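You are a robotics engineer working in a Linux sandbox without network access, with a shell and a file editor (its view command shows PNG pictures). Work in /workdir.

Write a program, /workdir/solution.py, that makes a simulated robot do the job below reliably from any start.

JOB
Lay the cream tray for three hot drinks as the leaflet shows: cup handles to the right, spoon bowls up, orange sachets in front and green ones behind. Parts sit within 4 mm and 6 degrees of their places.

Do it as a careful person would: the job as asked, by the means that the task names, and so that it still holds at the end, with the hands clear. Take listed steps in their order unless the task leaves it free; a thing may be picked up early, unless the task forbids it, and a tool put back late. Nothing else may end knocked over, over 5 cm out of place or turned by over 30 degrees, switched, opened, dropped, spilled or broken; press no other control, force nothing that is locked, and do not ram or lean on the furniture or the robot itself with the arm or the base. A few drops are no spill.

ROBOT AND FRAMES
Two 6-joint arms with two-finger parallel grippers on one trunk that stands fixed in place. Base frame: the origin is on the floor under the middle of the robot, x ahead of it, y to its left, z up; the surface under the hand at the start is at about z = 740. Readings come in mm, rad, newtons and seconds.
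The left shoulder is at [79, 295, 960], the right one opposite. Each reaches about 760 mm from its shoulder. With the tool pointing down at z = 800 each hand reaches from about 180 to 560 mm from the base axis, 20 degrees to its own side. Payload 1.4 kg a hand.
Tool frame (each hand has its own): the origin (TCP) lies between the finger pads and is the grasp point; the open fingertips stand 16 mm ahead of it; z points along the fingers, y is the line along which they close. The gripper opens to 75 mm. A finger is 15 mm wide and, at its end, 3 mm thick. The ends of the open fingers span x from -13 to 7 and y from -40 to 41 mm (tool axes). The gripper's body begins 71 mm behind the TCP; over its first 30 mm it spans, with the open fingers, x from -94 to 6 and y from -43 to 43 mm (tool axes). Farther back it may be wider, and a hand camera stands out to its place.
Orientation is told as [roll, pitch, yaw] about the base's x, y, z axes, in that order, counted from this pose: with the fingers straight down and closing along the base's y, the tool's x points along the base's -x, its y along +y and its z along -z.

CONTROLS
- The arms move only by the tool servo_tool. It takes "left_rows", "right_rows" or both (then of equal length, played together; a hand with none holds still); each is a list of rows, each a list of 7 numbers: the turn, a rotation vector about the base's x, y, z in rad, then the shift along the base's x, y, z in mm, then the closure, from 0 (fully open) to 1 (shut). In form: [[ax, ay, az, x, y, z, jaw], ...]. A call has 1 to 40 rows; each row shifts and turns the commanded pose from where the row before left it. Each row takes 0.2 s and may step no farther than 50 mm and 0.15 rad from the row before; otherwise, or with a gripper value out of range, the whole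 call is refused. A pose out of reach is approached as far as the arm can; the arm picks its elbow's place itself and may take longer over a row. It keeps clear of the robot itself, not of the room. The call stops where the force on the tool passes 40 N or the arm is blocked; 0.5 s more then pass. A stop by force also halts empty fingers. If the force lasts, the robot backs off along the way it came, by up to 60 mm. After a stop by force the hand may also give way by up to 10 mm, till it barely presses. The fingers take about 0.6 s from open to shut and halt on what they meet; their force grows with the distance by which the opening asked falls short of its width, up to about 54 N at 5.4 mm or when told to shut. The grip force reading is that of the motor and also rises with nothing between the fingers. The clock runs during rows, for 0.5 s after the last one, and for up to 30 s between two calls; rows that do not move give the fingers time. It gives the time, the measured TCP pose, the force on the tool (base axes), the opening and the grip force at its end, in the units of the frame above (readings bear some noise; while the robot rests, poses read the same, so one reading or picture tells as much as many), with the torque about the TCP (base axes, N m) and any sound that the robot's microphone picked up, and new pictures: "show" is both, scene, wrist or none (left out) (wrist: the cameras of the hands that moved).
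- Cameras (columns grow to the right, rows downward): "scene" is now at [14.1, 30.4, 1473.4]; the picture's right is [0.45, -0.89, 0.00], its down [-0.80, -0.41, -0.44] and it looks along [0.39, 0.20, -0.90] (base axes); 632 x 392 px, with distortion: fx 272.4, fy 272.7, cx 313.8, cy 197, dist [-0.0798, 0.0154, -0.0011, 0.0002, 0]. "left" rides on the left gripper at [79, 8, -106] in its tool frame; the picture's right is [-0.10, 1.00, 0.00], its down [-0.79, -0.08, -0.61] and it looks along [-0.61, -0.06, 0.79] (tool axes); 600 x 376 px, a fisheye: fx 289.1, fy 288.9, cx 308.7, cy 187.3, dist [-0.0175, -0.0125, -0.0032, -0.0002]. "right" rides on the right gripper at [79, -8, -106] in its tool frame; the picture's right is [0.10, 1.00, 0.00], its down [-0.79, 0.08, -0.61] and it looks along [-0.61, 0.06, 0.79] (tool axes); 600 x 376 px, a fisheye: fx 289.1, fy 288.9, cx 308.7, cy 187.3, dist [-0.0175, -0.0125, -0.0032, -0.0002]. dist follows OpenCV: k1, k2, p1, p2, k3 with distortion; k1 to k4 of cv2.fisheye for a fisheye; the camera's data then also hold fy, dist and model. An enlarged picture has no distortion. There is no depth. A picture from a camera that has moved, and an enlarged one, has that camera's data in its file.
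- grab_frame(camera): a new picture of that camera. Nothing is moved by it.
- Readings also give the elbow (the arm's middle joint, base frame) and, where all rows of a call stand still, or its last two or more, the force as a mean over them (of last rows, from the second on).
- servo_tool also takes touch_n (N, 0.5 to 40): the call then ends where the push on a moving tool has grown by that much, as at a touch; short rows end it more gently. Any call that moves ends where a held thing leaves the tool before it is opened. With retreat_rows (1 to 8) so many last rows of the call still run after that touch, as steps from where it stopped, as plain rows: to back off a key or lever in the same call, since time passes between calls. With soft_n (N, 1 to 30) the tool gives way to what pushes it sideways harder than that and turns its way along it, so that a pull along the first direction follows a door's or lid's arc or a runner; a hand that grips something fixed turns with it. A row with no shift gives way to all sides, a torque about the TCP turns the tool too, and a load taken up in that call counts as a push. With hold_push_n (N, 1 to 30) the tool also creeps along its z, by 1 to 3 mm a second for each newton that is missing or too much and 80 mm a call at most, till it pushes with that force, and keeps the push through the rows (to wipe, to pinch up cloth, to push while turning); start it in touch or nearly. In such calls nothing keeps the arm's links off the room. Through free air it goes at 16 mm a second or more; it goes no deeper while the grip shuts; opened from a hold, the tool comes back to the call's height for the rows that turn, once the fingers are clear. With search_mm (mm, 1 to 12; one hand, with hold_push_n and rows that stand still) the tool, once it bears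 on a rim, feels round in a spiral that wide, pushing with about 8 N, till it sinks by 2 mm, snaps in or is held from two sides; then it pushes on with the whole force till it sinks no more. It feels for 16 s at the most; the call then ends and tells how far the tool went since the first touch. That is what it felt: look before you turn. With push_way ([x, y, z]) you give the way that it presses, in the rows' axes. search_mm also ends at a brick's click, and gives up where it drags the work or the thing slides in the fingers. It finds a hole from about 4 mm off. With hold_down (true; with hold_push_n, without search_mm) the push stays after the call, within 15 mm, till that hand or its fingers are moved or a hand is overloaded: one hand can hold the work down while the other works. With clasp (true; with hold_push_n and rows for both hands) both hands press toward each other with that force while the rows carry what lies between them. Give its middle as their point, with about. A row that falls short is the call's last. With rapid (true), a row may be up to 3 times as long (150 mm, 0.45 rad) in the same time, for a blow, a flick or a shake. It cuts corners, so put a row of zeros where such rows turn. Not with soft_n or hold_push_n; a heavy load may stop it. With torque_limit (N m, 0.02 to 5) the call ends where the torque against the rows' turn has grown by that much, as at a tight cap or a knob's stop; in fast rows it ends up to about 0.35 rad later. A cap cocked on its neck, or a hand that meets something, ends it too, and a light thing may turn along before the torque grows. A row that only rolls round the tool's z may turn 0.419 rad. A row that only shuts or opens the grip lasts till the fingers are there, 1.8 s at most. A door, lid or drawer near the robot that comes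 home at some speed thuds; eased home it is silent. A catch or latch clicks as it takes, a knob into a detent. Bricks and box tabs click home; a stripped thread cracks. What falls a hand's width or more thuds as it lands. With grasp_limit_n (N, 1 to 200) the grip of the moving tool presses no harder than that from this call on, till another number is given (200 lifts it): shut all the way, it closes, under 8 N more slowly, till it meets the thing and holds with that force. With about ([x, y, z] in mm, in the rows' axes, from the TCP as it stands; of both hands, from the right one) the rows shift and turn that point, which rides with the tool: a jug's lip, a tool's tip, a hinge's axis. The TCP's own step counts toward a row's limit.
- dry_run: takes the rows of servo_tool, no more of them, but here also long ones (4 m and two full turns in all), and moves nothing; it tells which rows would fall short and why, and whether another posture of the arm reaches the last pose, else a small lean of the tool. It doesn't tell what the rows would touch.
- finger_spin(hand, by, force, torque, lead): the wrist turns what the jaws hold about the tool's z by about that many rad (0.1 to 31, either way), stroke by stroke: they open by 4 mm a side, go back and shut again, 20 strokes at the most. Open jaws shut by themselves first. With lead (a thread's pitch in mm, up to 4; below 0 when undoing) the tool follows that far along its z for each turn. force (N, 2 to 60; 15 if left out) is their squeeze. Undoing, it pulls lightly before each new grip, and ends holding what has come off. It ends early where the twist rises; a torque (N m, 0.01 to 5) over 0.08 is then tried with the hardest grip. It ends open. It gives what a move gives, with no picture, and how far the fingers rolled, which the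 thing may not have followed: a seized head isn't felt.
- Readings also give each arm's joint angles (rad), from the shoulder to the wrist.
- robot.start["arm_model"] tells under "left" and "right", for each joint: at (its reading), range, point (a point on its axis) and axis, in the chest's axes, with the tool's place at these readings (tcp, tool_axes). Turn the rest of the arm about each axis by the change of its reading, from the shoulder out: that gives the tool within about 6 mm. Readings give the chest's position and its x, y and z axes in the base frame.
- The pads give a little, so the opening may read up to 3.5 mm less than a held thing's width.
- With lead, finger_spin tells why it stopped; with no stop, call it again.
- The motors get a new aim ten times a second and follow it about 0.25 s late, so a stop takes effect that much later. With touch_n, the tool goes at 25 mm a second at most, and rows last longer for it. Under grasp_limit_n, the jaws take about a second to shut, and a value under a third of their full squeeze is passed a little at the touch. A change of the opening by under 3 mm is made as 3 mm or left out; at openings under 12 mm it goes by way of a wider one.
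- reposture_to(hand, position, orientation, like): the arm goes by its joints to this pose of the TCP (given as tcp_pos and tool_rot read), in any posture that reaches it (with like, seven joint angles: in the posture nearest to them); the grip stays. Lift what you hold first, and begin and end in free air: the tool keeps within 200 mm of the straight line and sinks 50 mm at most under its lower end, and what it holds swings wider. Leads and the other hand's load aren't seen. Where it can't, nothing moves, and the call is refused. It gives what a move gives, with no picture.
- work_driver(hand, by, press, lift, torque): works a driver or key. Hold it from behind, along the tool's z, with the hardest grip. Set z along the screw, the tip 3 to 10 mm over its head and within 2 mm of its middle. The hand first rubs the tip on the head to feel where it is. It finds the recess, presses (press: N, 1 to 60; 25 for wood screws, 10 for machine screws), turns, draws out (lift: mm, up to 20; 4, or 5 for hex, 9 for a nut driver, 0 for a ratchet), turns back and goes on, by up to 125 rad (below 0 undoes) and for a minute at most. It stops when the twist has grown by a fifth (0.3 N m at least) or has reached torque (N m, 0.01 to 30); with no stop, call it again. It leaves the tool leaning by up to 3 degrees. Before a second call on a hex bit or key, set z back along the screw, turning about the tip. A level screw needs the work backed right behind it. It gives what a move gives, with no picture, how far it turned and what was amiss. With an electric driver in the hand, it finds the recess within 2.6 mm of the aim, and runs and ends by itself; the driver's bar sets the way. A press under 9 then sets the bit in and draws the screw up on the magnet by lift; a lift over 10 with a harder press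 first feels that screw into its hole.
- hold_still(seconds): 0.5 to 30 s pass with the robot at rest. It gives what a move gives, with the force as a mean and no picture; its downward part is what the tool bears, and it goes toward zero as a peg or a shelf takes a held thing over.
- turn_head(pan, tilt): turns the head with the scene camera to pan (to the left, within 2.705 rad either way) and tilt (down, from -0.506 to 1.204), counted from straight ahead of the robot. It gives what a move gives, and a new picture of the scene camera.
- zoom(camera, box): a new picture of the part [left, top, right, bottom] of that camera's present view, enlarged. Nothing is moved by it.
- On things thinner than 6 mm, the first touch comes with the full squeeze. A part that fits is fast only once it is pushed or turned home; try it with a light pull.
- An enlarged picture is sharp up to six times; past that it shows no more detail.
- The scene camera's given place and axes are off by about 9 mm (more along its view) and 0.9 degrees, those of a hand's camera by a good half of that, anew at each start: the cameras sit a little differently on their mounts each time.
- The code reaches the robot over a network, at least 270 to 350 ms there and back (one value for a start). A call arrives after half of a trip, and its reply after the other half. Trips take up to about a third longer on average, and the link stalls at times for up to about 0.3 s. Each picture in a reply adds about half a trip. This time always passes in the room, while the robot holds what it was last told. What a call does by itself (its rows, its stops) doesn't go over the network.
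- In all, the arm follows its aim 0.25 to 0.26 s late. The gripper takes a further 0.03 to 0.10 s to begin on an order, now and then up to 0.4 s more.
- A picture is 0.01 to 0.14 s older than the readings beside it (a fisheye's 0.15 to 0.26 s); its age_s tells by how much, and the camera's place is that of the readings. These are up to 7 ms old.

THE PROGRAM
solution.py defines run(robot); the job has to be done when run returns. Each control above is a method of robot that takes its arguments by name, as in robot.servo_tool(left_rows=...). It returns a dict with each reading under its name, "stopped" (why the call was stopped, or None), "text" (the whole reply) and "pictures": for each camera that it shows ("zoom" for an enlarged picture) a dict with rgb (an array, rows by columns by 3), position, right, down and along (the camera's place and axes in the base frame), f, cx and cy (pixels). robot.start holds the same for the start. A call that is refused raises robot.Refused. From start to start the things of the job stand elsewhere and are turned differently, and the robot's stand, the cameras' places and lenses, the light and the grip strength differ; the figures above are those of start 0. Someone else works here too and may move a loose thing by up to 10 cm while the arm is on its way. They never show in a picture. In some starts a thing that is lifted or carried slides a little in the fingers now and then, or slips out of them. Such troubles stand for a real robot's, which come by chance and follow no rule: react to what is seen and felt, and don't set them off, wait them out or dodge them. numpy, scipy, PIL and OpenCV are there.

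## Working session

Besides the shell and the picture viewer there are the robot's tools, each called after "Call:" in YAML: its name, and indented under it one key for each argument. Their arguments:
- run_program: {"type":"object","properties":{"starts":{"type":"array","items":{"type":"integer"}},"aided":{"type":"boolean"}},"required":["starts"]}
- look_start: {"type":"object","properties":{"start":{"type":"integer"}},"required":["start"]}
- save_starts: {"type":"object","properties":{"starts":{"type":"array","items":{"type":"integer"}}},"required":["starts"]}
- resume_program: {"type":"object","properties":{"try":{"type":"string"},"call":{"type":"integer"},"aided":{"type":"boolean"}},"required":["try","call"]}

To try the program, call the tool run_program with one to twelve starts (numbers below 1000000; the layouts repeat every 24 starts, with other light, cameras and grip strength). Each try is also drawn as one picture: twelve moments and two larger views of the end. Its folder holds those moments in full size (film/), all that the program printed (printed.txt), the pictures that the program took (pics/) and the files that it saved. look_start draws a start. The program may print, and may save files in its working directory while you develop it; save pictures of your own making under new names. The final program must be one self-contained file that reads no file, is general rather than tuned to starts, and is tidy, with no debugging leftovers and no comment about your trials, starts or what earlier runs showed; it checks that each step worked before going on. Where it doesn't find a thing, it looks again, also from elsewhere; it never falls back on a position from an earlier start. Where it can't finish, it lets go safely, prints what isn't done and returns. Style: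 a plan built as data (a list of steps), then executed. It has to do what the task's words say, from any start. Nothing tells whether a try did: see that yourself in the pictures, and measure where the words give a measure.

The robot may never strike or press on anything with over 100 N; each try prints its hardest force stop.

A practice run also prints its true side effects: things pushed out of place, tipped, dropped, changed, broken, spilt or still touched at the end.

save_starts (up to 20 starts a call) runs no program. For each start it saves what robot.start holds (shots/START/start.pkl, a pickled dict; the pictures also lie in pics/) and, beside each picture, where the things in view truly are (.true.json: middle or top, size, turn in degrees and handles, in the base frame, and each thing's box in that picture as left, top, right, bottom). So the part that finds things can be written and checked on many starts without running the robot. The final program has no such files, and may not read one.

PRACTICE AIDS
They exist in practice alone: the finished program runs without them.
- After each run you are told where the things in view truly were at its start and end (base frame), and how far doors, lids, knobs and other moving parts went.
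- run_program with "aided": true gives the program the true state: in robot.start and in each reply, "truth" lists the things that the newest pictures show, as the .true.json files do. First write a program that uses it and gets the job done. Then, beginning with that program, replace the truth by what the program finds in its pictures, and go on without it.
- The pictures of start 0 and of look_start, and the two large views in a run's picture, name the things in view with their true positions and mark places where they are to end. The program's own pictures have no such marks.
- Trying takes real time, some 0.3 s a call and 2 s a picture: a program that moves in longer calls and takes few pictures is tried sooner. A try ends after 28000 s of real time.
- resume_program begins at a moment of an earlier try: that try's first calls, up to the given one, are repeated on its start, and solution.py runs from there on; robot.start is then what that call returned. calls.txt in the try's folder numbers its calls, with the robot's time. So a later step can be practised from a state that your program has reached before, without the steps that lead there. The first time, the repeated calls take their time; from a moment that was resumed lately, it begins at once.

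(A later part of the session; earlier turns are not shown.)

```bash
cd /workdir; cat src/d_shapes.py
```

```text
# ------------------------------------------------------------------ shapes
# Each shape has its origin under the middle of its foot, with z up.

TABLE, MAT = 740.0, 749.0
FINGERTIP = 15.5


@dataclass(eq=False)
class Solid:
    """A box, or a cylinder about its z axis."""
    frame: np.ndarray
    half: np.ndarray
    round: bool = False

    def moved(self, T):
        return Solid(T @ self.frame, self.half, self.round)

    def distance(self, points):
        p = np.abs(apply(inverse(self.frame), points))
        d = p - self.half
        if self.round:
            d = np.stack([np.hypot(p[..., 0], p[..., 1]) - self.half[0], d[..., 2]], -1)
        return np.linalg.norm(np.maximum(d, 0), axis=-1) + np.minimum(d.max(-1), 0)

    def hides(self, points, eye, margin=0.0):
        local, half = inverse(self.frame), self.half + margin
        p = apply(local, points)
        d = apply(local, eye) - p + 1e-7
        near, far = np.sort([(-half - p) / d, (half - p) / d], axis=0)
        near, far = near.max(-1), far.min(-1)
        if self.round:
            length = (d[:, :2] ** 2).sum(1)
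            middle = -(p * d)[:, :2].sum(1) / length
            chord = np.sqrt(np.maximum(middle ** 2 - ((p[:, :2] ** 2).sum(1) - half[0] ** 2) / length, 0))
            near, far = np.maximum(near, middle - chord), np.minimum(far, middle + chord)
        return (far > near) & (far > 0) & (near < 1)

    def skin(self):
        """Points all over the surface."""
        axes = [np.linspace(-h, h, int(h / 7) + 2) for h in self.half]
        if self.round:
            points = np.vstack([circle(self.half[0], z, int(self.half[0] / 2) + 6)[0] for z in axes[2]])
        else:
            points = np.array(list(product(*axes)))
        return apply(self.frame, points)


def block(x, y, half_x, half_y, bottom, top):
    return Solid(shift(x, y, (bottom + top) / 2), np.array([half_x, half_y, (top - bottom) / 2]))


def drum(radius, bottom, top, x=0.0, y=0.0):
    return Solid(shift(x, y, (bottom + top) / 2), np.array([radius, radius, (top - bottom) / 2]), True)


def facing(eye, at, normal):
    """Cosine between a surface's normal and the way to the eye."""
    return (unit(eye - at) * normal).sum(-1)


def circle(radius, z, count):
    """Points, tangents and radial directions of a level circle."""
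    a = np.linspace(0, 2 * np.pi, count, endpoint=False)
    radial = np.c_[np.cos(a), np.sin(a), np.zeros(count)]
    return radius * radial + z * Z, radial[:, [1, 0, 2]] * [-1, 1, 0], radial


def ring(radius, z, way, kind, weight=1.0, count=40):
    at, along, radial = circle(radius, z, count)
    return Edges.of(at, along, way * radial, kind, weight)


def segment(a, b, out, kind, weight=1.0, count=8):
    a, b = np.asarray(a, float), np.asarray(b, float)
    return Edges.of(a + ((np.arange(count) + 0.5) / count)[:, None] * (b - a), unit(b - a), out, kind, weight)


def rectangle(centre, half, z):
    """The four sides of a level rectangle: both ends, the outward direction and the half length."""
    for out, along, a, b in ((X, Y, *half), (-X, Y, *half), (Y, X, *half[::-1]), (-Y, X, *half[::-1])):
        middle = np.array([*centre, z]) + out * a
        yield middle - along * b, middle + along * b, out, b


def turned_outline(profile, eye, kind, count=48):
    """The silhouette of a convex turned body, whose profile (radius, z) runs from bottom to top."""
    profile = np.array(profile, float)
    slopes = [(0, -1)] + [unit([dz, -dr]) for dr, dz in np.diff(profile, axis=0)] + [(0, 1)]
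    parts = []
    for (radius, z), below, above in zip(profile, slopes, slopes[1:]):
        at, along, radial = circle(radius, z, count)
        first, second = (n[0] * radial + n[1] * Z for n in (below, above))
        parts.append(Edges.of(at, along, unit(first + second), kind)[facing(eye, at, first) * facing(eye, at, second) < 0])
    for (r0, z0), (r1, z1) in zip(profile, profile[1:]):
        cosine = (r0 + (r1 - r0) / (z1 - z0) * (eye[2] - z0)) / max(norm(eye[:2]), 1e-6)
        for way in (1, -1) if abs(cosine) < 1 else ():
            angle = np.arctan2(eye[1], eye[0]) + way * np.arccos(cosine)
            out = np.array([np.cos(angle), np.sin(angle), 0])
            steps = int((z1 - z0) / 5 * np.sqrt(1 - unit(eye - z0 * Z)[2] ** 2)) + 1
            parts.append(segment(r0 * out + z0 * Z, r1 * out + z1 * Z, out, kind, 1, steps))
    return Edges.join(parts)


def hull_outline(points, eye, kind, spacing):
    """The silhouette of the convex hull of these points."""
    sight = unit(points.mean(0) - eye)
    plane = np.linalg.svd(sight[None])[2][1:]
    flat = (points - eye) @ plane.T / ((points - eye) @ sight)[:, None] * norm(points.mean(0) - eye)
    order = cv2.convexHull(flat.astype(np.float32), returnPoints=False).ravel()
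    order = np.r_[order, order[0]]
    marks = np.r_[0, np.cumsum(np.linalg.norm(np.diff(flat[order], axis=0), axis=1))]
    s = np.linspace(0, marks[-1], int(marks[-1] / spacing) + 4, endpoint=False)
    at, before, after = (np.array([np.interp(s + d, marks[:-1], c, period=marks[-1]) for c in points[order[:-1]].T]).T
                         for d in (0, -0.5, 0.5))
    out = unit(np.cross(after - before, sight))
    return Edges.of(at, unit(after - before), out * np.sign((out * (at - points.mean(0))).sum(1, keepdims=True)), kind)


def near_side(edges, eye):
    return edges[facing(eye, edges.at, unit(edges.at * [1, 1, 0])) > 0.1]


def band_outline(inner, outer, bottom, top, eye, kind, count=32):
    """The outer and inner silhouettes of a low ring."""
    parts = []
    for radius, way in ((outer, 1), (inner, -1)):
        at, along, radial = circle(radius, bottom, count)
        away = facing(eye, at, way * radial) < 0
        parts.append(Edges.of(at + np.outer(away, Z) * (top - bottom), along, way * radial, kind, np.where(away, 1, .5)))
    return Edges.join(parts)


def block_outline(half, bottom, top, eye, kind):
    """The top edges of a block, and the lower and upright ones of its silhouette."""
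    parts = []
    for a, b, out, length in rectangle((0, 0), half, top):
        parts.append(segment(a, b, out, kind, 1, int(length / 5)))
        if facing(eye, a, out) > 0.1:
            parts.append(segment(a + (bottom - top) * Z, b + (bottom - top) * Z, out, kind, 0.3, int(length / 10)))
    for sx, sy in product((1, -1), repeat=2):
        corner = np.array([sx * half[0], sy * half[1], 0])
        if facing(eye, corner, sx * X) * facing(eye, corner, sy * Y) < 0:
            parts.append(segment(corner, corner + top * Z, unit([sx, sy, 0]), kind, 1, 5))
    return Edges.join(parts)


def slot_places(x, y):
    """The six slots of a sachet rack, from the front to the back, left before right."""
    return [(x + 27.0 * row, y + 35.0 * column) for row in (-1, 0, 1) for column in (1, -1)]


def slot_edges(x, y, half, z, kind):
    return Edges.join([segment(a, b, -out, kind, 1, 7 if length > 20 else 2) for centre in slot_places(x, y)
                       for a, b, out, length in rectangle(centre, half, z)])


def pinch(azimuth, lean):
    """A tool that closes level. Its camera looks toward the azimuth, and its fingers lean that way."""
    return turn(Z, azimuth) @ turn(Y, -lean) @ DOWN


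def tip_at(point, tool):
    """The tool, so turned, with the middle between its fingertips at the point."""
    return pose(point) @ tool @ shift(z=-FINGERTIP)


def rim_grasps(inner, outer, height, depth, flare, leans):
    """Grasps with one finger on each side of a round wall, which flares outward by so many degrees."""
    corners = np.array([(-46, 0, -31), (-15, 0, 3), (-5.5, 0, FINGERTIP), (6.5, 0, FINGERTIP), (6.5, 0, -31)])
    finger, grasps = np.vstack([np.linspace(a, b, 50) for a, b in zip(corners, corners[1:])]), []
    for way, lean in product((90, -90), leans):
        outline = apply(pinch(0, lean), finger)
        lowest = outline[:, 2].min()
        deep = next(d for d in np.arange(depth, 0, -0.5) if np.ptp(outline[outline[:, 2] < lowest + d, 0]) < 28)
        chord = outline[outline[:, 2] < lowest + deep, 0]
        radius = (outer + np.sqrt(inner ** 2 - np.ptp(chord) ** 2 / 4)) / 2
        wall = shift(radius, 0, height) @ turn(Y, flare) @ turn(Z, way)
        grasps.append(wall @ shift(-(chord.min() + chord.max()) / 2, 0, -deep - lowest) @ pinch(0, lean))
    return grasps


def all_round(grasps):
    return [turn(Z, azimuth) @ grasp for grasp in grasps for azimuth in range(0, 360, 15)]


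class Shape:
    solids = []
    grasps = []             # tool poses in its frame
    width, gap, squeeze = 0.0, 0.0, 0.0         # where it is gripped; how far the fingers open; newtons
    depth = 0.0             # how far the fingers go along it
    lift = 35.0             # how far it has to be lifted to be clear of all that stands round it
    wall = 0.0              # how far a thing that stands in it has to be lifted at least
    rise = 0.0              # how far the hand goes up as it lets go, to keep its lower finger clear
    lean = 0.0              # how far it is leaned toward the robot on its way up or down, to spare the arm's reach
    awkwardness = 0.0       # the cost of each grasp as such
    full = False            # whether it would spill
    play = (1.0, 0.5, 1.2, 0.8, 1.2, 1.0)       # how far it may shift and turn in the fingers, in tool axes
    period = 0.0            # the turn after which it looks the same again; 0 if it is round
    rests = [[shift(z=-3)], [shift(z=-5) @ turn(axis, 15) for axis in (X, -X, Y, -Y)]]    # looked for in these, in turn
    samples = 50            # how many edge points that takes
    tips = True             # whether it is small enough to stand tilted on the mat's edge
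    flat = False            # whether it is thin: it lies flat between the fingers, and may lean where it stands
    slim = False            # whether the fingers come and go along their own length, and it can pass from hand to hand
    twists = (0,)           # the angles by which the closing fingers can turn it where it stands
    drift = (0.4, 0.4, 0.3, 0.2, 0.2, 0.8)      # how far a fitted pose is still doubted at the next look

    def __init__(self):
        self.skin = np.vstack([solid.skin() for solid in self.solids])
        self.middle = (self.skin.min(0) + self.skin.max(0)) / 2 * Z
        self.grasps = np.array(self.grasps)
        self.radius = np.linalg.norm(self.skin - self.middle, axis=1).max()

    def body(self, eye, colour):
        raise NotImplementedError

    def turnable(self, grasps):
        """Which of these grasps can twist it."""
        return np.zeros(len(grasps), bool)

    def marks(self, eye, colour):
        """The edges that tell the turn of a round body."""
        return None

    def edges(self, eye, colour):
        return Edges.join([part for part in (self.body(eye, colour), self.marks(eye, colour)) if part is not None])


class Furniture(Shape):
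    """The large things that stand level and are not carried."""
    rests = [[turn(Z, yaw) for yaw in yaws] for yaws in ((-5, 0, 5), (-20, -15, -10, 10, 15, 20))]
    period, tips, drift = 180.0, False, (0.5, 0.5, 0.2, 0.05, 0.05, 0.3)


class Tray(Furniture):
    FLOOR = 4.6
    SAUCER_RINGS = {"red": (-61.7, 128.0), "green": (-61.7, 0.0), "blue": (-61.7, -128.0)}
    HOLDER_RING = (72.3, 148.7)
    JAR_RINGS = {"white": (75.3, -92.15), "yellow": (75.3, -158.15)}
    RINGS = ([(*at, 32.5, 35.5, 2.1) for at in SAUCER_RINGS.values()] + [(*HOLDER_RING, 37.6, 40.2, 6.2)]
             + [(*at, 28.6, 31.4, 6.1) for at in JAR_RINGS.values()])
    RACK, RACK_HALF, RACK_TOP = (72.3, 21.0), (43.8, 71.9), 38.0
    rests, samples = [[turn(Z, yaw) for yaw in yaws] for yaws in ((-3, 0, 3), (-12, -9, -6, 6, 9, 12))], 90

    def __init__(self):
        self.rack = block(*self.RACK, *self.RACK_HALF, 0, self.RACK_TOP)
        self.solids = ([self.rack, block(0, 0, 129.6, 199.8, -5, self.FLOOR - 1)]
                       + [block(127.1 * s, 0, 2.5, 199.8, 0, 19.7) for s in (1, -1)]
                       + [block(0, 197.3 * s, 129.6, 2.5, 0, 19.7) for s in (1, -1)]
                       + [drum(outer, 0, self.FLOOR + height, x, y) for x, y, _, outer, height in self.RINGS])
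        super().__init__()

    def body(self, eye, colour):
        parts = [slot_edges(*self.RACK, (7.55, 32.5), self.RACK_TOP, BRIGHT)]
        for x, y, inner, outer, height in self.RINGS:
            parts.append(band_outline(inner, outer, self.FLOOR, self.FLOOR + height, eye - [x, y, 0], DARK).moved(shift(x, y)))
        for a, b, out, _ in rectangle(self.RACK, self.RACK_HALF, self.RACK_TOP):
            front = facing(eye, a, out) > 0
            drop = (self.FLOOR - self.RACK_TOP) * Z * front
            parts.append(segment(a + drop, b + drop, out, DARK, .5 if front else 1, 16))
        for a, b, out, _ in rectangle((0, 0), (127.6, 197.8), 17.7):
            rim = segment(0.93 * a + 0.07 * b, 0.07 * a + 0.93 * b, out, BRIGHT, 0.7, 30)
            bulge = unit(np.cross(rim.along, eye - rim.at))
            rim.at = rim.at + 2.0 * bulge * np.sign(bulge @ out)[:, None]
            parts.append(rim[facing(eye, rim.at, out) < 0.05])
        edges = Edges.join(parts)
        return edges[~self.rack.hides(edges.at, eye, -0.5)]


class SachetBox(Furniture):
    FLOOR, TOP = 4.0, 37.8
    solids = [block(0, 0, 44.1, 71.8, 0, TOP)]

    def body(self, eye, colour):
        return Edges.join([block_outline((44.1, 71.8), 1.8, self.TOP, eye, colour),
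                           slot_edges(0, 0, (7.94, 32.65), self.TOP, ANY)])


class FullSachetBox(SachetBox):
    """The box as it looks with all six sachets in it."""
    samples = 90

    def body(self, eye, colour):
        places = [shift(x, y, self.FLOOR) for x, y in slot_places(0, 0)]
        edges = Edges.join([super().body(eye, colour)]
                           + [SACHET.body(apply(inverse(T), eye), ANY).moved(T) for T in places])
        blocks = self.solids + [SACHET.solids[0].moved(T) for T in places]
        return edges[~np.any([solid.hides(edges.at + 6 * unit(eye - edges.at), eye) for solid in blocks], axis=0)]


class SpoonStand(Furniture):
    FLOOR, TOP, HOLES = 4.0, 45.5, (-42.0, 0.0, 42.0)
    solids = [block(0, 0, 60.2, 16.9, 0, TOP)]

    def body(self, eye, colour):
        return Edges.join([block_outline((60.2, 16.9), 0.5, self.TOP, eye, ANY)]
                          + [ring(5.55, self.TOP, 1, DARK, 1, 10).moved(shift(x)) for x in self.HOLES])


class Leaflet(Furniture):
    SHEET = turn(Y, 28)
    solids = [block(12, 0, 16, 213, 0, 300).moved(SHEET), block(85, 0, 70, 213, 0, 100)]
    rests = [[upright(0, 0, TABLE - MAT, yaw) for yaw in range(-21, 22, 3)]]

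    def body(self, eye, colour):
        sides = [segment(a, b, out, BRIGHT if out[0] else ANY, 1, 20)
                 for a, b, out, _ in rectangle((148.5, 0), (148.5, 210), 0)]
        return Edges.join(sides).moved(self.SHEET @ turn(Y, -90))


class Sachet(Shape):
    HEIGHT = 82.0
    solids = [block(0, 0, 3.5, 30, 0, HEIGHT)]
    grasps = [turn(Z, way) @ shift(offset, 0, height) @ pinch(0, lean) for way in (90, -90)
              for lean in range(-60, 71, 5) for offset, height in ((0, 69), (-11, 70), (11, 70), (-18, 72))]
    width, gap, squeeze, depth, lift, lean = 7.0, 17.0, 10.0, 30.0, 92.0, 12.0
    awkwardness = np.array([(grasp[1, 3] / 14) ** 2 for grasp in grasps])
    play, drift = (1.5, 0.2, 1.5, 0.3, 2.0, 0.4), (0.4, 0.4, 0.1, 0.2, 0.4, 0.4)
    period, flat = 180.0, True

    def body(self, eye, colour):
        face, openness = np.sign(eye[0]) * 3.0, abs(unit(eye - 49 * Z)[0])
        parts = [segment((0, -28, 82.5), (0, 28, 82.5), Z, colour, 1, 14), segment((0, -28, 0), (0, 28, 0), -Z, ANY, 0.5, 10)]
        z = np.arange(2.0, 82.0, 4.0)
        for s in (1, -1):
            at = np.c_[0 * z, s * (27.8 + 2.2 * (z / 41 - 1) ** 2), z]
            parts.append(Edges.of(at, Z, s * Y, np.where(z > 49, colour, ANY), np.where(z > 49, 1, 0.5)))
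        parts += [segment((face, -16, 49.3), (face, 16, 49.3), -Z, colour, 0.5, 8),
                  ring(9.5, 0, 1, colour, 0.5, 12).moved(shift(face, 0, 36.3) @ turn(Y, 90))]
        return Edges.join(parts)[:None if openness > 0.25 else 0]       # edge on, its bulge hides its seams


class Spoon(Shape):
    """The hollow of its bowl faces along -x."""
    HEIGHT = 122.0
    BOWL = np.vstack([(x, 0, 105) + circle(size, 0, 32)[0][:, [2, 0, 1]] * (0, 11.5, 17)
                      for x, size in ((-2.3, 1), (-1.2, 1), (1.0, 0.72), (2.4, 0.3))])
    HANDLE = np.array([(x, s * y, z) for x, s in product((-1.6, 1.6), (1, -1))
                       for y, z in ((2.0, 0), (4.0, 2), (4.8, 6), (4.5, 40), (2.7, 89))])
    solids = [block(0, 0, 2, 5, 0, 88), block(0, 0, 3, 11.5, 88, HEIGHT)]
    width, gap, squeeze, depth, lift, lean = 5.0, 16.0, 15.0, 22.0, 52.0, 7.0
    play, drift = (1.5, 0.5, 1.5, 1.0, 3.0, 2.0), (0.4, 0.4, 0.1, 0.6, 0.6, 2.0)
    period, flat, slim, twists = 360.0, True, True, (0, 15, -15, 30, -30)

    def __init__(self):
        def grasps(ways, heights, leans):
            return [turn(Z, way) @ tip_at((8 * np.sin(lean * DEG), 0, height - 8 * np.cos(lean * DEG)), pinch(0, lean))
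                    for way, height, lean in product(ways, heights, leans)]
        hand = hand_spheres(3.2, 0)
        on_handle = grasps((90, -90, 0, 180), (58, 66, 74), (-105, -90, -75, -60, -50, -40, 75, 90, 105))
        self.grasps = grasps((90, -90), [106], range(-90, 91, 10)) + [
            grasp for grasp in on_handle if (cdist(self.BOWL, apply(grasp, hand[:, :3])) - hand[:, 3]).min() > 3]
        super().__init__()

    def turnable(self, grasps):
        return (np.abs(grasps[:, 0, 1]) > 0.9) & (grasps[:, 2, 3] < 88)

    def body(self, eye, colour):
        bowl, handle = hull_outline(self.BOWL, eye, ANY, 3.0), hull_outline(self.HANDLE, eye, ANY, 4.0)
        behind_bowl = block(0, 0, 2.3, 9, 89, 120).hides(handle.at, eye)
        return Edges.join([bowl[bowl.at[:, 2] > 89], handle[(handle.at[:, 2] < 87) & ~behind_bowl]])


class Holder(Shape):
    FLOOR, HEIGHT, TUBE_TOP = 3.0, 72.0, 55.8
    TUBES = [turn(Z, azimuth) @ shift(19.0) for azimuth in (0, -120, 120)]
    solids = [drum(36, 0, HEIGHT)]
    grasps = all_round(rim_grasps(32.8, 36, HEIGHT, 12, 0, range(-20, 71, 10)))
    width, gap, squeeze, depth, wall = 5.5, 18.0, 25.0, 13.0, 82.0
    period, drift = 120.0, (0.4, 0.4, 0.3, 0.2, 0.2, 2.0)

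    def body(self, eye, colour):
        rim = band_outline(32.8, 36, 68, 72, eye, DARK, 48)
        return Edges.join([near_side(ring(35.2, 1, 1, colour), eye), turned_outline([(35.3, 1), (35.3, 10)], eye, colour, 0),
                           turned_outline([(35.0, 10), (35.0, 66)], eye, colour, 0),
                           rim[(rim.weight == 1) | (facing(eye, rim.at, unit(rim.at * [1, 1, 0])) < 0.2)]])

    def marks(self, eye, colour):
        parts = []
        for tube in self.TUBES:
            near = apply(inverse(tube), eye)
            parts += [part.moved(tube) for part in (
                ring(9.4, self.TUBE_TOP, 1, ANY, 1, 28), near_side(ring(8.4, self.TUBE_TOP, -1, BRIGHT, 1, 28), near),
                turned_outline([(9.4, 30), (9.4, self.TUBE_TOP)], near, DARK, 0))]
        edges = Edges.join(parts)
        mouth = edges.at + (eye - edges.at) * (self.HEIGHT - edges.at[:, 2:]) / (eye[2] - edges.at[:, 2:])
        behind = [drum(9.0, 0, self.TUBE_TOP - 0.5).moved(tube).hides(edges.at, eye) for tube in self.TUBES]
        return edges[(np.hypot(mouth[:, 0], mouth[:, 1]) < 32) & ~np.any(behind, axis=0)]


class Jar(Shape):
    HEIGHT = 50.5
    solids = [drum(27.15, 0, HEIGHT)]
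    grasps = all_round([shift(z=37) @ pinch(0, lean) @ shift(z=-3) for lean in range(-20, 51, 10)])
    width, gap, squeeze, depth = 54.2, 67.0, 20.0, 28.0
    full = True

    def body(self, eye, colour):
        return Edges.join([turned_outline([(26.8, 1), (27.0, self.HEIGHT)], eye, colour),
                           near_side(ring(27.0, self.HEIGHT, 1, BRIGHT), eye), ring(23.4, self.HEIGHT, -1, BRIGHT)])


class Lid(Shape):
    SEAT, HEIGHT = 6.7, 31.0
    solids = [drum(27.2, 0, 14), drum(8, 14, HEIGHT)]
    grasps = all_round([tip_at((5 * np.sin(lean * DEG), 0, 17 + 5 * abs(np.sin(lean * DEG))), pinch(0, lean))
                        for lean in range(-20, 41, 10)])
    width, gap, squeeze, depth = 16.0, 32.0, 15.0, 15.0

    def body(self, eye, colour):
        disc = ring(27.2, 9.8, 1, colour, 1, 48)
        disc.kind = np.where(facing(eye, disc.at, disc.out) > 0.3, BRIGHT, colour)
        return Edges.join([disc[~self.solids[1].hides(disc.at, eye, 1)], ring(6, 31, 1, ANY, 0.3, 12),
                           turned_outline([(8, 17), (8, 28)], eye, ANY, 0)])


class Saucer(Shape):
    WELL, HEIGHT = 4.7, 20.4
    solids = [drum(54.6, 12, HEIGHT), drum(45, 0, 12)]
    grasps = all_round([shift(54.6, 0, 19.4) @ turn(Y, 55) @ turn(Z, way) @ tip_at((-2.5 + 0.17 * lean, 0, -14 + 0.08 * lean), pinch(0, lean))
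                        for way in (90, -90) for lean in (0, 12, 24)])
    width, gap, squeeze, depth, rise = 3.0, 12.5, 30.0, 14.0, 5.0

    def body(self, eye, colour):
        return turned_outline([(30, 1), (54.6, 18.9), (54.6, self.HEIGHT)], eye, colour, 72)


class Cup(Shape):
    HEIGHT = 52.7
    PROFILE = [(19.5, 0), (25, 8), (29.6, 15), (32.5, 25), (34.6, 38), (36.08, HEIGHT)]
    HANDLE = np.array([(36, 0, 44), (42, 0, 45.2), (48, 0, 45), (52.5, 0, 42.7), (55, 0, 39), (55.3, 0, 34.5), (54, 0, 30),
                       (47, 0, 25.5), (40, 0, 22.3), (34, 0, 19.8)], float)
    solids = [drum(36.1, 20, HEIGHT), drum(32, 0, 20), block(46, 0, 13, 3.5, 18, 49)]
    grasps = [grasp for grasp in all_round(rim_grasps(32.6, 36.1, HEIGHT, 17, 5, range(-10, 51, 10))) if grasp[0, 3] < 18]
    width, gap, squeeze, depth = 5.5, 20.0, 30.0, 18.0
    period = 360.0

    def body(self, eye, colour):
        return Edges.join([turned_outline(self.PROFILE, eye, colour), ring(32.56, self.HEIGHT, -1, colour, 1, 48)])

    def marks(self, eye, colour):
        at = np.vstack([self.HANDLE[:-1] + share * np.diff(self.HANDLE, axis=0) for share in (0.25, 0.75)])
        along = unit(np.vstack([np.diff(self.HANDLE, axis=0)] * 2))
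        out = unit(np.cross(along, eye - at))
        edges = Edges.join([Edges.of(at + 3.5 * way * out, along, way * out, colour) for way in (1, -1)])
        return edges[~drum(36.5, 15, self.HEIGHT).hides(edges.at, eye)]


class Fingers(Shape):
    """The outline of both fingers as the hand's camera sees it, in the tool frame."""

    def __init__(self, width):
        self.width = width

    def body(self, eye, colour):
        parts = []
        for s in (1, -1):
            def edge(a, b, out, count):
                return segment(*([x, s * (self.width / 2 + y), z] for x, y, z in (a, b)), out, DARK, 1, count)
            parts += [edge((6, 2.96, 13), (6, 7.5, -12.4), s * Y, 14), edge((6, 7.5, -12.4), (6, 23.4, -50.6), s * Y, 20),
                      edge((6, 23.4, -53), (6, 23.4, -63), s * Y, 5), edge((6, .8, 14.3), (6, 2, 14.3), Z, 3)]
            if self.width > 35:
                parts += [edge((5, .23, 15), (-5, .23, 15), -s * Y, 5), edge((-6, .23, 14), (-15, -.1, 3), -s * Y, 6),
                          edge((-15, -.1, 3), (-46, 2, -31), -s * Y, 14)]
        return Edges.join(parts)


TRAY, BOX, FULL_BOX, STAND, LEAFLET = Tray(), SachetBox(), FullSachetBox(), SpoonStand(), Leaflet()
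SACHET, SPOON, HOLDER, JAR, LID, SAUCER, CUP = Sachet(), Spoon(), Holder(), Jar(), Lid(), Saucer(), Cup()
```

```bash
cd /workdir; cat src/e_world.py
```

```text
# ------------------------------------------------------------------ what the robot knows of its table

WORK_AREA = np.array([[180.0, -580.0], [820.0, 880.0]])
ROBOT_PLATE = block(0, 0, 172, 432, 800, 863)
HEAD_POSES = ((0.3, 1.0), (0.1, 0.9), (0.6, 0.9))      # pan and tilt
NOWHERE = shift(z=-3000)
HEAD_CAMERA_SPREAD = (9, 9, 12, 1, 1, 1)
STEADY = (1e-3,) * 6
FOUND, FOUND_LEVEL = (10, 10, 4, 8, 8, 8), (8, 8, 0.3, 0.1, 0.1, 5)
TRAY_DRIFT = (0.5, 0.5, 1e-3, 1e-3, 1e-3, 0.15)
SEEN_FROM_AFAR = (2.5, 2.5, 2.0, 1.0, 1.0, 2.0)
SLIDING = np.array([1, 0, 1, 0, 1, 0])      # the ways in which a thing can slide between the fingers
SEEN_WELL, BORNE_OUT = 25, 0.5
CREAM = np.array([1.0, 0.98, 0.88])


def spread(deviations):
    return np.diag(np.square(deviations, dtype=float))


def shaded(points, eye, spheres):
    """Which of the points lie behind one of the spheres; those round the eye itself do not count."""
    ranges = np.linalg.norm(points - eye, axis=1, keepdims=True)
    centres, radii = spheres[:, :3] - eye, spheres[:, 3]
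    distances = np.linalg.norm(centres, axis=1)
    ahead = (points - eye) / ranges @ centres.T
    crossed = (distances ** 2 - ahead ** 2 < radii ** 2) & (ahead > 0) & (ahead < ranges + radii)
    return crossed[:, distances > radii + 15].any(1)


@dataclass(eq=False)
class Thing:
    """A thing whose pose is kept in the frame of its support, so that it moves along with that."""
    name: str
    shape: Shape
    colour: int = ANY
    local: np.ndarray = None
    covariance: np.ndarray = None
    support: "Thing" = None
    last: np.ndarray = None     # its pose when it was lost

    @property
    def lost(self):
        return self.pose[2, 3] < 0

    @property
    def lift(self):
        """How far it has to be lifted to be clear of all that stands round it."""
        return max(self.shape.lift, self.support.shape.wall if self.support else 0)

    @property
    def frame(self):
        return self.support.pose if self.support else np.eye(4)

    @property
    def pose(self):
        return self.frame @ self.local

    @pose.setter
    def pose(self, T):
        self.local = inverse(self.frame) @ T

    @property
    def level(self):
        return self.support.level + 1 if self.support else 0

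    @property
    def solids(self):
        return [solid.moved(self.pose) for solid in self.shape.solids]

    @property
    def middle(self):
        return apply(self.pose, self.shape.middle)

    def put(self, T, deviations, support=None):
        self.support, self.covariance = support, spread(deviations)
        self.pose = T

    def lose(self):
        self.last = self.pose
        self.put(NOWHERE, FOUND)

    def seen(self, T, covariance, doubt=STEADY):
        """Take in a fitted pose."""
        self.pose, self.covariance = T, covariance + spread(self.shape.drift) + spread(doubt)
        if not self.shape.flat and tilt_of(T) < 3.0:
            self.pose = upright(*self.middle - self.shape.middle, yaw_of(T))
            keep = np.array([1, 1, 1, 0.3, 0.3, 1])
            self.covariance = self.covariance * np.outer(keep, keep)


class World:
    """The things on the table, placed in the frame of the head camera, and the ways to look at them."""

    def __init__(self, robot, arms):
        self.robot, self.arms, self.things = robot, arms, []
        self.scene = self.tray = None
        self.whites = {}

    def other(self, arm):
        return self.arms[arm is self.arms[0]]

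    def riders(self, thing):
        return [other for other in self.things if thing and other.support is thing]

    def solids(self, but=()):
        return [ROBOT_PLATE] + [solid for thing in self.things if thing not in but for solid in thing.solids]

    def hidden(self, view, points, thing=None):
        """Which of the points lie behind another thing or behind the robot."""
        eye = view.pose[:3, 3]
        hidden = np.zeros(len(points), bool)
        for solid in self.solids(but=[thing]):
            hidden |= solid.hides(points, eye, 0.3)
        for arm in self.arms:
            own = arm is view.arm
            hidden |= shaded(points, eye, arm.spheres(view.pose @ inverse(arm.mount) if own else None) + [0, 0, 0, 2 - own])
        return hidden

    def outline(self, view, thing):
        edges = thing.shape.edges(apply(inverse(thing.pose), view.pose[:3, 3]), thing.colour)
        edges = edges[view.shows(view.pixels(apply(thing.pose, edges.at)))]
        return edges[~self.hidden(view, apply(thing.pose, edges.at), thing)]

    def fit(self, views, things, reaches, landmarks=(), camera=spread(STEADY), start=None):
        """Fit the first view's camera, with this covariance, and the things to the pictures; landmarks stay put.

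        A thing in the hand that took the first view moves with the camera, and within the fingers.
        """
        eye, origin, arm = views[0], views[0].pose, views[0].arm
        poses, frames = [thing.pose for thing in things], [inverse(thing.frame) for thing in things]

        def assume(x):
            eye.pose = nudged(origin, x[:6])
            for thing, T, frame, delta in zip(things, poses, frames, x[6:].reshape(-1, 6)):
                if arm and thing is arm.held:
                    thing.local = eye.pose @ inverse(arm.mount) @ nudged(np.eye(4), delta) @ arm.first_grip
                else:
                    thing.local = frame @ nudged(T, delta)
        prior = block_diag(camera, *[thing.covariance for thing in things])
        start = None if start is None else np.pad(start, (0, len(prior) - len(start)))
        return fit_edges(list(product(views, [*things, *landmarks])), self.outline, assume, prior, reaches, start)

    def balance(self, view):
        """Learn from the tray's cream floor how white looks to this camera."""
        points = apply(self.tray.pose, [(x, y, TRAY.FLOOR) for x in range(-105, 20, 15) for y in range(-180, 181, 15)])
        points = points[view.shows(view.pixels(points)) & ~self.hidden(view, points, self.tray)]
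        if len(points) > 20:
            self.whites[view.arm] = np.median(view.sample(view.pixels(points)), axis=0) / CREAM

    def colours(self, view, pixels):
        return view.sample(pixels) / self.whites.get(view.arm, 200.0)

    def colour_seen(self, view, thing):
        """How much of what lies just within the thing's outline has its colour."""
        edges = self.outline(view, thing)
        edges = edges[edges.kind == thing.colour].moved(thing.pose)
        if thing.colour == ANY or len(edges) < 5:
            return 1.0
        uv, normal = edge_pixels(view, edges)
        scale = view.focal[0] / norm(thing.middle - view.pose[:3, 3])
        return colour_share(self.colours(view, uv - normal * max(1.8 * scale, 1.5)), thing.colour)

    def zoom(self, point, radius):
        """An enlarged picture of the head camera round a point."""
        scene = self.scene
        middle = scene.pixels(point)
        half = min(radius / norm(point - scene.pose[:3, 3]) * scene.focal[0], scene.height / 2)
        middle = np.clip(middle, half, np.array([scene.width, scene.height]) - half)
        box = [float(v) for v in (*middle - half, *middle + half)]
        return View(self.robot.zoom(camera="scene", box=box)["pictures"]["zoom"], scene.pose)

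    def close_up(self, thing):
        return self.zoom(thing.middle, max(1.15 * thing.shape.radius, 165))

    def overview(self):
        return [self.zoom(np.array([400.0, y, MAT]), 440) for y in (480, -150)]

    def open_ground(self, view, thing):
        """A picture that is 1 where nothing that is known stands in the way."""
        v, u = np.mgrid[:view.height:6, :view.width:6]
        rays = view.rays(np.c_[u.ravel(), v.ravel()]) @ view.pose[:3, :3].T
        points = view.pose[:3, 3] + rays * (MAT + 22 - view.pose[2, 3]) / np.minimum(rays[:, 2:], -0.05)
        free = ~self.hidden(view, points, thing).reshape(v.shape)
        return cv2.resize(free.astype(np.float32), (view.width, view.height))

    def sightings(self, view, thing, area, rests):
        """Poses within the area at which the thing's outline would suit the picture, with their merits."""
        shape, ground, found = thing.shape, self.open_ground(view, thing), []
        distance = norm(view.pose[:3, 3] - [*np.mean(area, axis=0), MAT])
        step, cell = 4.0, 4.0 * np.clip(distance // 16, 12, 50)
        axis = np.arange(-cell / 2 - step, cell / 2 + step + 0.1, step)
        shifts = np.stack(np.meshgrid(axis, axis, [0]), -1).reshape(-1, 3)
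        blur = round(float(np.clip(2.0 * view.focal[0] / distance, 1.2, 3.0)), 1)
        for x, y in product(*[np.arange(low + cell / 2, high + cell / 2, cell) for low, high in area.T]):
            if view.shows(view.pixels(shifts[::7] + [x, y, MAT])).mean() < 0.2:
                continue
            for rest in rests:
                T = shift(x, y, MAT) @ rest
                edges = shape.body(apply(inverse(T), view.pose[:3, 3]), thing.colour).thinned(shape.samples).moved(T)
                if not len(edges):
                    continue
                uv = view.pixels(edges.at[:, None] + shifts)
                shown = view.sample(uv, ground) * view.shows(uv)
                normal = edge_pixels(view, edges)[1]
                merit = edge_merit(view, uv, normal, edges.kind, blur)
                merit = edges.weight @ (merit * shown) / np.maximum(edges.weight @ shown, 0.65 * edges.weight.sum())
                peaks = np.flatnonzero((maximum_filter(merit.reshape(len(axis), -1), 5).ravel() == merit) & (merit > 0.05))
                coloured = edges.kind == thing.colour
                if thing.colour != ANY and coloured.any() and len(peaks):
                    within = (uv[:, peaks] - 2 * blur * normal[:, None])[coloured].swapaxes(0, 1)
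                    merit[peaks] *= 0.2 + np.minimum(colour_share(self.colours(view, within), thing.colour), 0.6)
                found += [(merit[i], view, pose(shifts[i]) @ T) for i in peaks]
        return found

    def face(self, view, thing):
        """Turn a round thing so that its handle or its tubes suit the picture."""
        trials = []
        for yaw in np.arange(0, thing.shape.period, 4.0):
            T = thing.pose @ turn(Z, yaw)
            marks = thing.shape.marks(apply(inverse(T), view.pose[:3, 3]), thing.colour)
            if marks is None:
                return
            if len(marks):
                uv, normal = edge_pixels(view, marks.moved(T))
                merit = edge_merit(view, uv[:, None], normal, marks.kind, 1.2)[:, 0] * view.shows(uv)
                trials.append((merit.sum() / (len(marks) + 10), yaw))
        if trials:
            thing.pose = thing.pose @ turn(Z, max(trials)[1])

    def quality(self, view, thing, fit):
        return fit.support(thing) * min(1, fit.seen(thing) / SEEN_WELL, 2.5 * self.colour_seen(view, thing))

    def pin_down(self, view, thing):
        """Fit a thing whose pose is known only roughly, from several beginnings. Returns how good the best fit is."""
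        rough, best = thing.pose, (0.0, thing.pose, thing.covariance)
        doubt = spread(FOUND if thing.shape.tips else FOUND_LEVEL)
        beginnings = [(0, 0, 0, 0, 0), (4, 0, 0, 0, 0), (-4, 0, 0, 0, 0), (0, 4, 0, 0, 0), (0, -4, 0, 0, 0)]
        if thing.shape.tips:
            beginnings += [(0, 0, 0, 11, 0), (0, 0, 0, -11, 0), (0, 0, 0, 0, 11), (0, 0, 0, 0, -11)]
        for delta in beginnings:
            thing.pose, thing.covariance = rough, doubt
            start = nudged(pose(thing.middle), [*delta, 0]) @ inverse(pose(thing.middle)) @ rough
            self.fit([view], [thing], WIDE[:3], start=np.r_[np.zeros(6), difference(start, rough)])
            self.face(view, thing)
            fit = self.fit([view], [thing], WIDE[1:])
            merit = self.quality(view, thing, fit)
            if merit > best[0]:
                best = merit, thing.pose, fit.covariance[6:, 6:]
            if merit > 0.85:
                break
        thing.pose, thing.covariance = best[1:]
        return best[0]

    def candidates(self, thing, views, area, rests):
        """The few likeliest poses of the thing, each with the view that shows it."""
        thing.pose = NOWHERE
        others, chosen = self.solids(but=[thing]), []
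        found = sorted((s for view in views for s in self.sightings(view, thing, area, rests)), key=lambda s: -s[0])
        for merit, view, T in found:
            core = apply(T, thing.shape.middle)
            if len(chosen) == 4 or merit < 0.6 * found[0][0] and chosen:
                break
            if all(solid.distance(core) > 0 for solid in others) and all(norm(core - c) > 25 for c, _, _ in chosen):
                chosen.append((core, view, T))
        return [candidate[1:] for candidate in chosen]

    def search(self, thing, views, area=WORK_AREA, least=BORNE_OUT):
        """Look for a lost thing all over the area. Returns whether it was found with at least this quality."""
        best = least, NOWHERE, thing.covariance
        for view, T in (c for rests in thing.shape.rests for c in self.candidates(thing, views, area, rests)):
            thing.pose = T
            quality = self.pin_down(view if view.arm else self.close_up(thing), thing)
            note("sighting", thing.name, T[:3, 3], 0, round(quality, 2))
            best = max(best, (quality, thing.pose, thing.covariance), key=lambda b: b[0])
            if quality > 0.7:
                break
        thing.pose = best[1]
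        if not thing.lost:
            thing.seen(best[1], best[2], SEEN_FROM_AFAR if thing.shape.tips else np.multiply(SEEN_FROM_AFAR, [1, 1, 1, .1, .1, .3]))
        return not thing.lost

    def search_at(self, thing, places, least):
        """Look for a lost thing at these places. Returns whether it was found with at least this quality."""
        best = least, NOWHERE, None
        for place in places:
            T = min(place.poses(), key=lambda T: norm(difference(T, thing.last)[3:]))
            thing.put(T, (3, 3, 0.5, 3, 3, 8), place.support)
            view = self.close_up(thing)
            self.face(view, thing)
            quality = self.quality(view, thing, self.fit([view], [thing], WIDE))
            note("  sought at", thing.name, T[:3, 3], quality)
            best = max(best, (quality, thing.pose, place.support), key=lambda b: b[0])
        thing.put(best[1], SEEN_FROM_AFAR, best[2])
        return not thing.lost

    def agreement(self, views, thing):
        """How well the head's pictures bear out the pose that the thing is believed to have; 1 if they do not show it."""
        view, before = max(views, key=lambda view: len(self.outline(view, thing))), (thing.local, thing.covariance)
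        thing.covariance = spread((2, 2, 1, 1, 1, 2) if thing.shape.tips else (1, 1, 0.3, 0.1, 0.1, 0.3))
        fit = self.fit([view], [thing], NEAR)
        quality = self.quality(view, thing, fit)
        thing.local, thing.covariance = before
        note("doubt", thing.name, quality, fit.seen(thing))
        return quality if fit.seen(thing) >= SEEN_WELL else 1.0

    def measure(self, thing):
        """Fit a thing that stands on another to a close picture of the head camera."""
        view, before = self.zoom(thing.middle, 125), (thing.local, thing.covariance)
        thing.covariance = spread((2, 2, 0.3, 0.7, 0.7, 3))
        fit = self.fit([view], [thing], WIDE[1:])
        note("measure", thing, fit)
        if fit.seen(thing) >= SEEN_WELL and fit.support(thing) > BORNE_OUT:
            thing.seen(thing.pose, fit.covariance[6:, 6:])
        else:
            thing.local, thing.covariance = before

    def find_tray(self):
        """Find the tray, and by it the true pose of the head camera."""
        tray = Thing("tray", TRAY)
        for pan, tilt in HEAD_POSES:
            self.scene = View(self.robot.turn_head(pan=pan, tilt=tilt)["pictures"]["scene"])
            views = self.overview()
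            for _, T in (c for rests in TRAY.rests for c in self.candidates(tray, views, WORK_AREA, rests)):
                tray.put(T, (30, 30, 0.1, 0.02, 0.02, 4))
                view = self.close_up(tray)
                fit = self.fit([view], [tray], VERY_WIDE + WIDE, camera=spread(HEAD_CAMERA_SPREAD))
                if fit.support(tray) > 0.6:
                    self.scene.pose, self.tray = view.pose, tray
                    tray.covariance = spread(TRAY_DRIFT)
                    self.things.append(tray)
                    self.balance(view)
                    return
        raise Trouble("the tray is not in view")

    def expect(self, name, shape, colour):
        """A thing that is yet to be found."""
        self.things.append(Thing(name, shape, colour, self.tray.pose))
        self.things[-1].lose()
        return self.things[-1]

    def add(self, name, shape, support, local):
        thing = Thing(name, shape, ANY, local, spread((1.5, 1.5, 0.2, 0.5, 1.5, 1.5)), support)
        self.things.append(thing)
        return thing

    def find_sachets(self, box):
        """Read the colour that stands in each slot of the supply box."""
        box.shape = BOX
        sachets = [self.add("sachet", SACHET, box, shift(x, y, BOX.FLOOR)) for x, y in slot_places(0, 0)]
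        view = self.close_up(box)
        band = np.array([(-3, y, z) for y in np.linspace(-25, 25, 11) for z in (72, 75, 78)])
        for sachet in sachets:
            seen = self.colours(view, view.pixels(apply(sachet.pose, band)))
            colour = max(("orange", "purple", "green"), key=lambda name: colour_share(seen, COLOURS[name]))
            sachet.name, sachet.colour = colour + " sachet", COLOURS[colour]
            note(colour, colour_share(seen, sachet.colour))
        self.fit([view], [box, *sachets], WIDE[1:])

    def find_spoons(self, stand):
        spoons = [self.add("spoon", SPOON, stand, shift(x, 0, STAND.FLOOR)) for x in STAND.HOLES]
        self.fit([self.close_up(stand)], [stand, *spoons], WIDE[1:])

    def hand_view(self, arm):
        picture = arm.play_rows([], show="wrist")["pictures"][arm.name]
        return View(picture, arm.tool @ arm.mount, arm)

    def look_at_fingers(self, view):
        """Learn how the camera sits on the hand. Returns whether the picture shows that."""
        arm = view.arm
        fingers, mount = Thing("fingers", Fingers(arm.width), local=np.eye(4)), arm.mount
        edges, fits = fingers.shape.body(None, ANY), []

        def assume(x):
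            view.pose = nudged(mount, x)
        for depth in (0, 6, -6, 12, -12, 18, -18, 24, -24):
            start = np.r_[depth * mount[:3, 2], 0, 0, 0]
            assume(start)
            start[:3] -= 0.42 * mount[:3, :2] @ best_shift(view, edges, 36)
            fits.append(fit_edges([(view, fingers)], lambda *_: edges, assume, arm.covariance[MOUNT, MOUNT], WIDE, start))
            if fits[-1].support(fingers) > 0.85:
                break
        fit = max(fits, key=lambda fit: fit.support(fingers))
        note("fingers", fit.x, len(fits), fit.support(fingers))
        if fit.support(fingers) > 0.7:
            arm.learn(np.eye(len(arm.errors))[MOUNT], fit.x, fit.covariance)
        view.pose = arm.tool @ arm.mount
        return fit.support(fingers) > 0.7

    def look(self, arm, things=(), helpers=(), extra=(), view=None):
        """Fit the hand, these things and what it holds to a picture of its camera and any of the head's.

        Helpers are fitted too but need not show. Returns the things that the pictures do not bear out; unless there
        are none, nothing is learnt.
        """
        view, tray = view or self.hand_view(arm), self.tray
        things = [*things, *([arm.held] if arm.held else [])]
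        loose = [*things, *helpers, tray]
        camera, jacobian = arm.camera_belief()
        doubt = jacobian @ arm.covariance @ jacobian.T
        before, attempts = [(thing.local, thing.covariance) for thing in loose], []
        for boldly in (False, True):
            view.pose, start = camera, np.zeros(6 + 6 * len(loose))
            tray.covariance = spread(TRAY_DRIFT if extra else STEADY)
            if arm.held:
                arm.held.covariance = spread(arm.held.shape.play)
                start[6 * len(things):6 * len(things) + 6] = difference(arm.grip @ inverse(arm.first_grip), np.eye(4))
            if boldly:
                self.guess_shifts([view, *extra], things, start)
            fit = self.fit([view, *extra], loose, VERY_WIDE if boldly else WIDE, camera=doubt, start=start)
            supports = {thing: fit.support(thing) for thing in (*things, tray) if fit.seen(thing) >= (200 if thing is tray else 10)}
            known = list(supports.values()) or [0]
            attempts.append((np.mean(known) - 0.05 * boldly, fit, supports, view.pose, [thing.pose for thing in loose]))
            for thing, state in zip(loose, before):
                thing.local, thing.covariance = state
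            if min(known) > 0.65:
                break
        _, fit, supports, view.pose, poses = max(attempts, key=lambda attempt: attempt[0])
        note("look", arm, fit, things, len(attempts))
        record(self, view, extra, loose, poses)
        missed = [thing for thing, support in supports.items() if support < 0.42]
        if missed:
            return missed
        for i, (thing, T) in sorted(enumerate(zip(loose, poses), 1), key=lambda entry: entry[1][0].level):
            part = slice(6 * i, 6 * i + 6)
            if thing is arm.held:
                arm.grip = arm.mount @ inverse(view.pose) @ T
                if extra or norm(fit.x[part] / thing.shape.play) > 3:
                    arm.first_grip = nudged(np.eye(4), fit.x[part] * (SLIDING if thing.shape.flat else 1)) @ arm.first_grip
            elif thing in supports or fit.support(thing) > BORNE_OUT:
                thing.seen(T, fit.covariance[part, part])
        arm.learn(jacobian, fit.x[:6], fit.covariance[:6, :6])
        return []

    def guess_shifts(self, views, things, start):
        """Where a fit from the believed poses fails, begin it from the best shift of each outline in the pictures."""
        arm = views[0].arm
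        for i, thing in enumerate([self.tray, *things]):
            view, edges = max(((view, self.outline(view, thing)) for view in views[:None if i else 1]), key=lambda v: len(v[1]))
            if len(edges) < (10 if i else 80) or thing.support in things:
                continue
            edges = edges.moved(thing.pose)
            middle = view.pixels(edges.at).mean(0)
            seen, expected = view.rays([middle + best_shift(view, edges, 22 if i else 40), middle]) @ view.pose[:3, :3].T
            distance = norm(edges.at.mean(0) - view.pose[:3, 3])
            if i == 0:
                start[3:6] = np.cross(seen, expected) / DEG
            elif thing is arm.held:
                start[6 * i:6 * i + 3] += distance * (seen - expected) @ arm.tool[:3, :3] * SLIDING[:3]
                thing.covariance = spread(thing.shape.play * (1 + 3 * SLIDING if thing.shape.flat else np.full(6, 3)))
            else:
                start[6 * i:6 * i + 3] = distance * (rotvec_matrix(start[3:6] * DEG * (view is views[0])) @ seen - expected)
                thing.covariance = thing.covariance + spread((6, 6, 2, 3, 3, 4) if thing.shape.tips else (6, 6, 0, 0, 0, 2))
```

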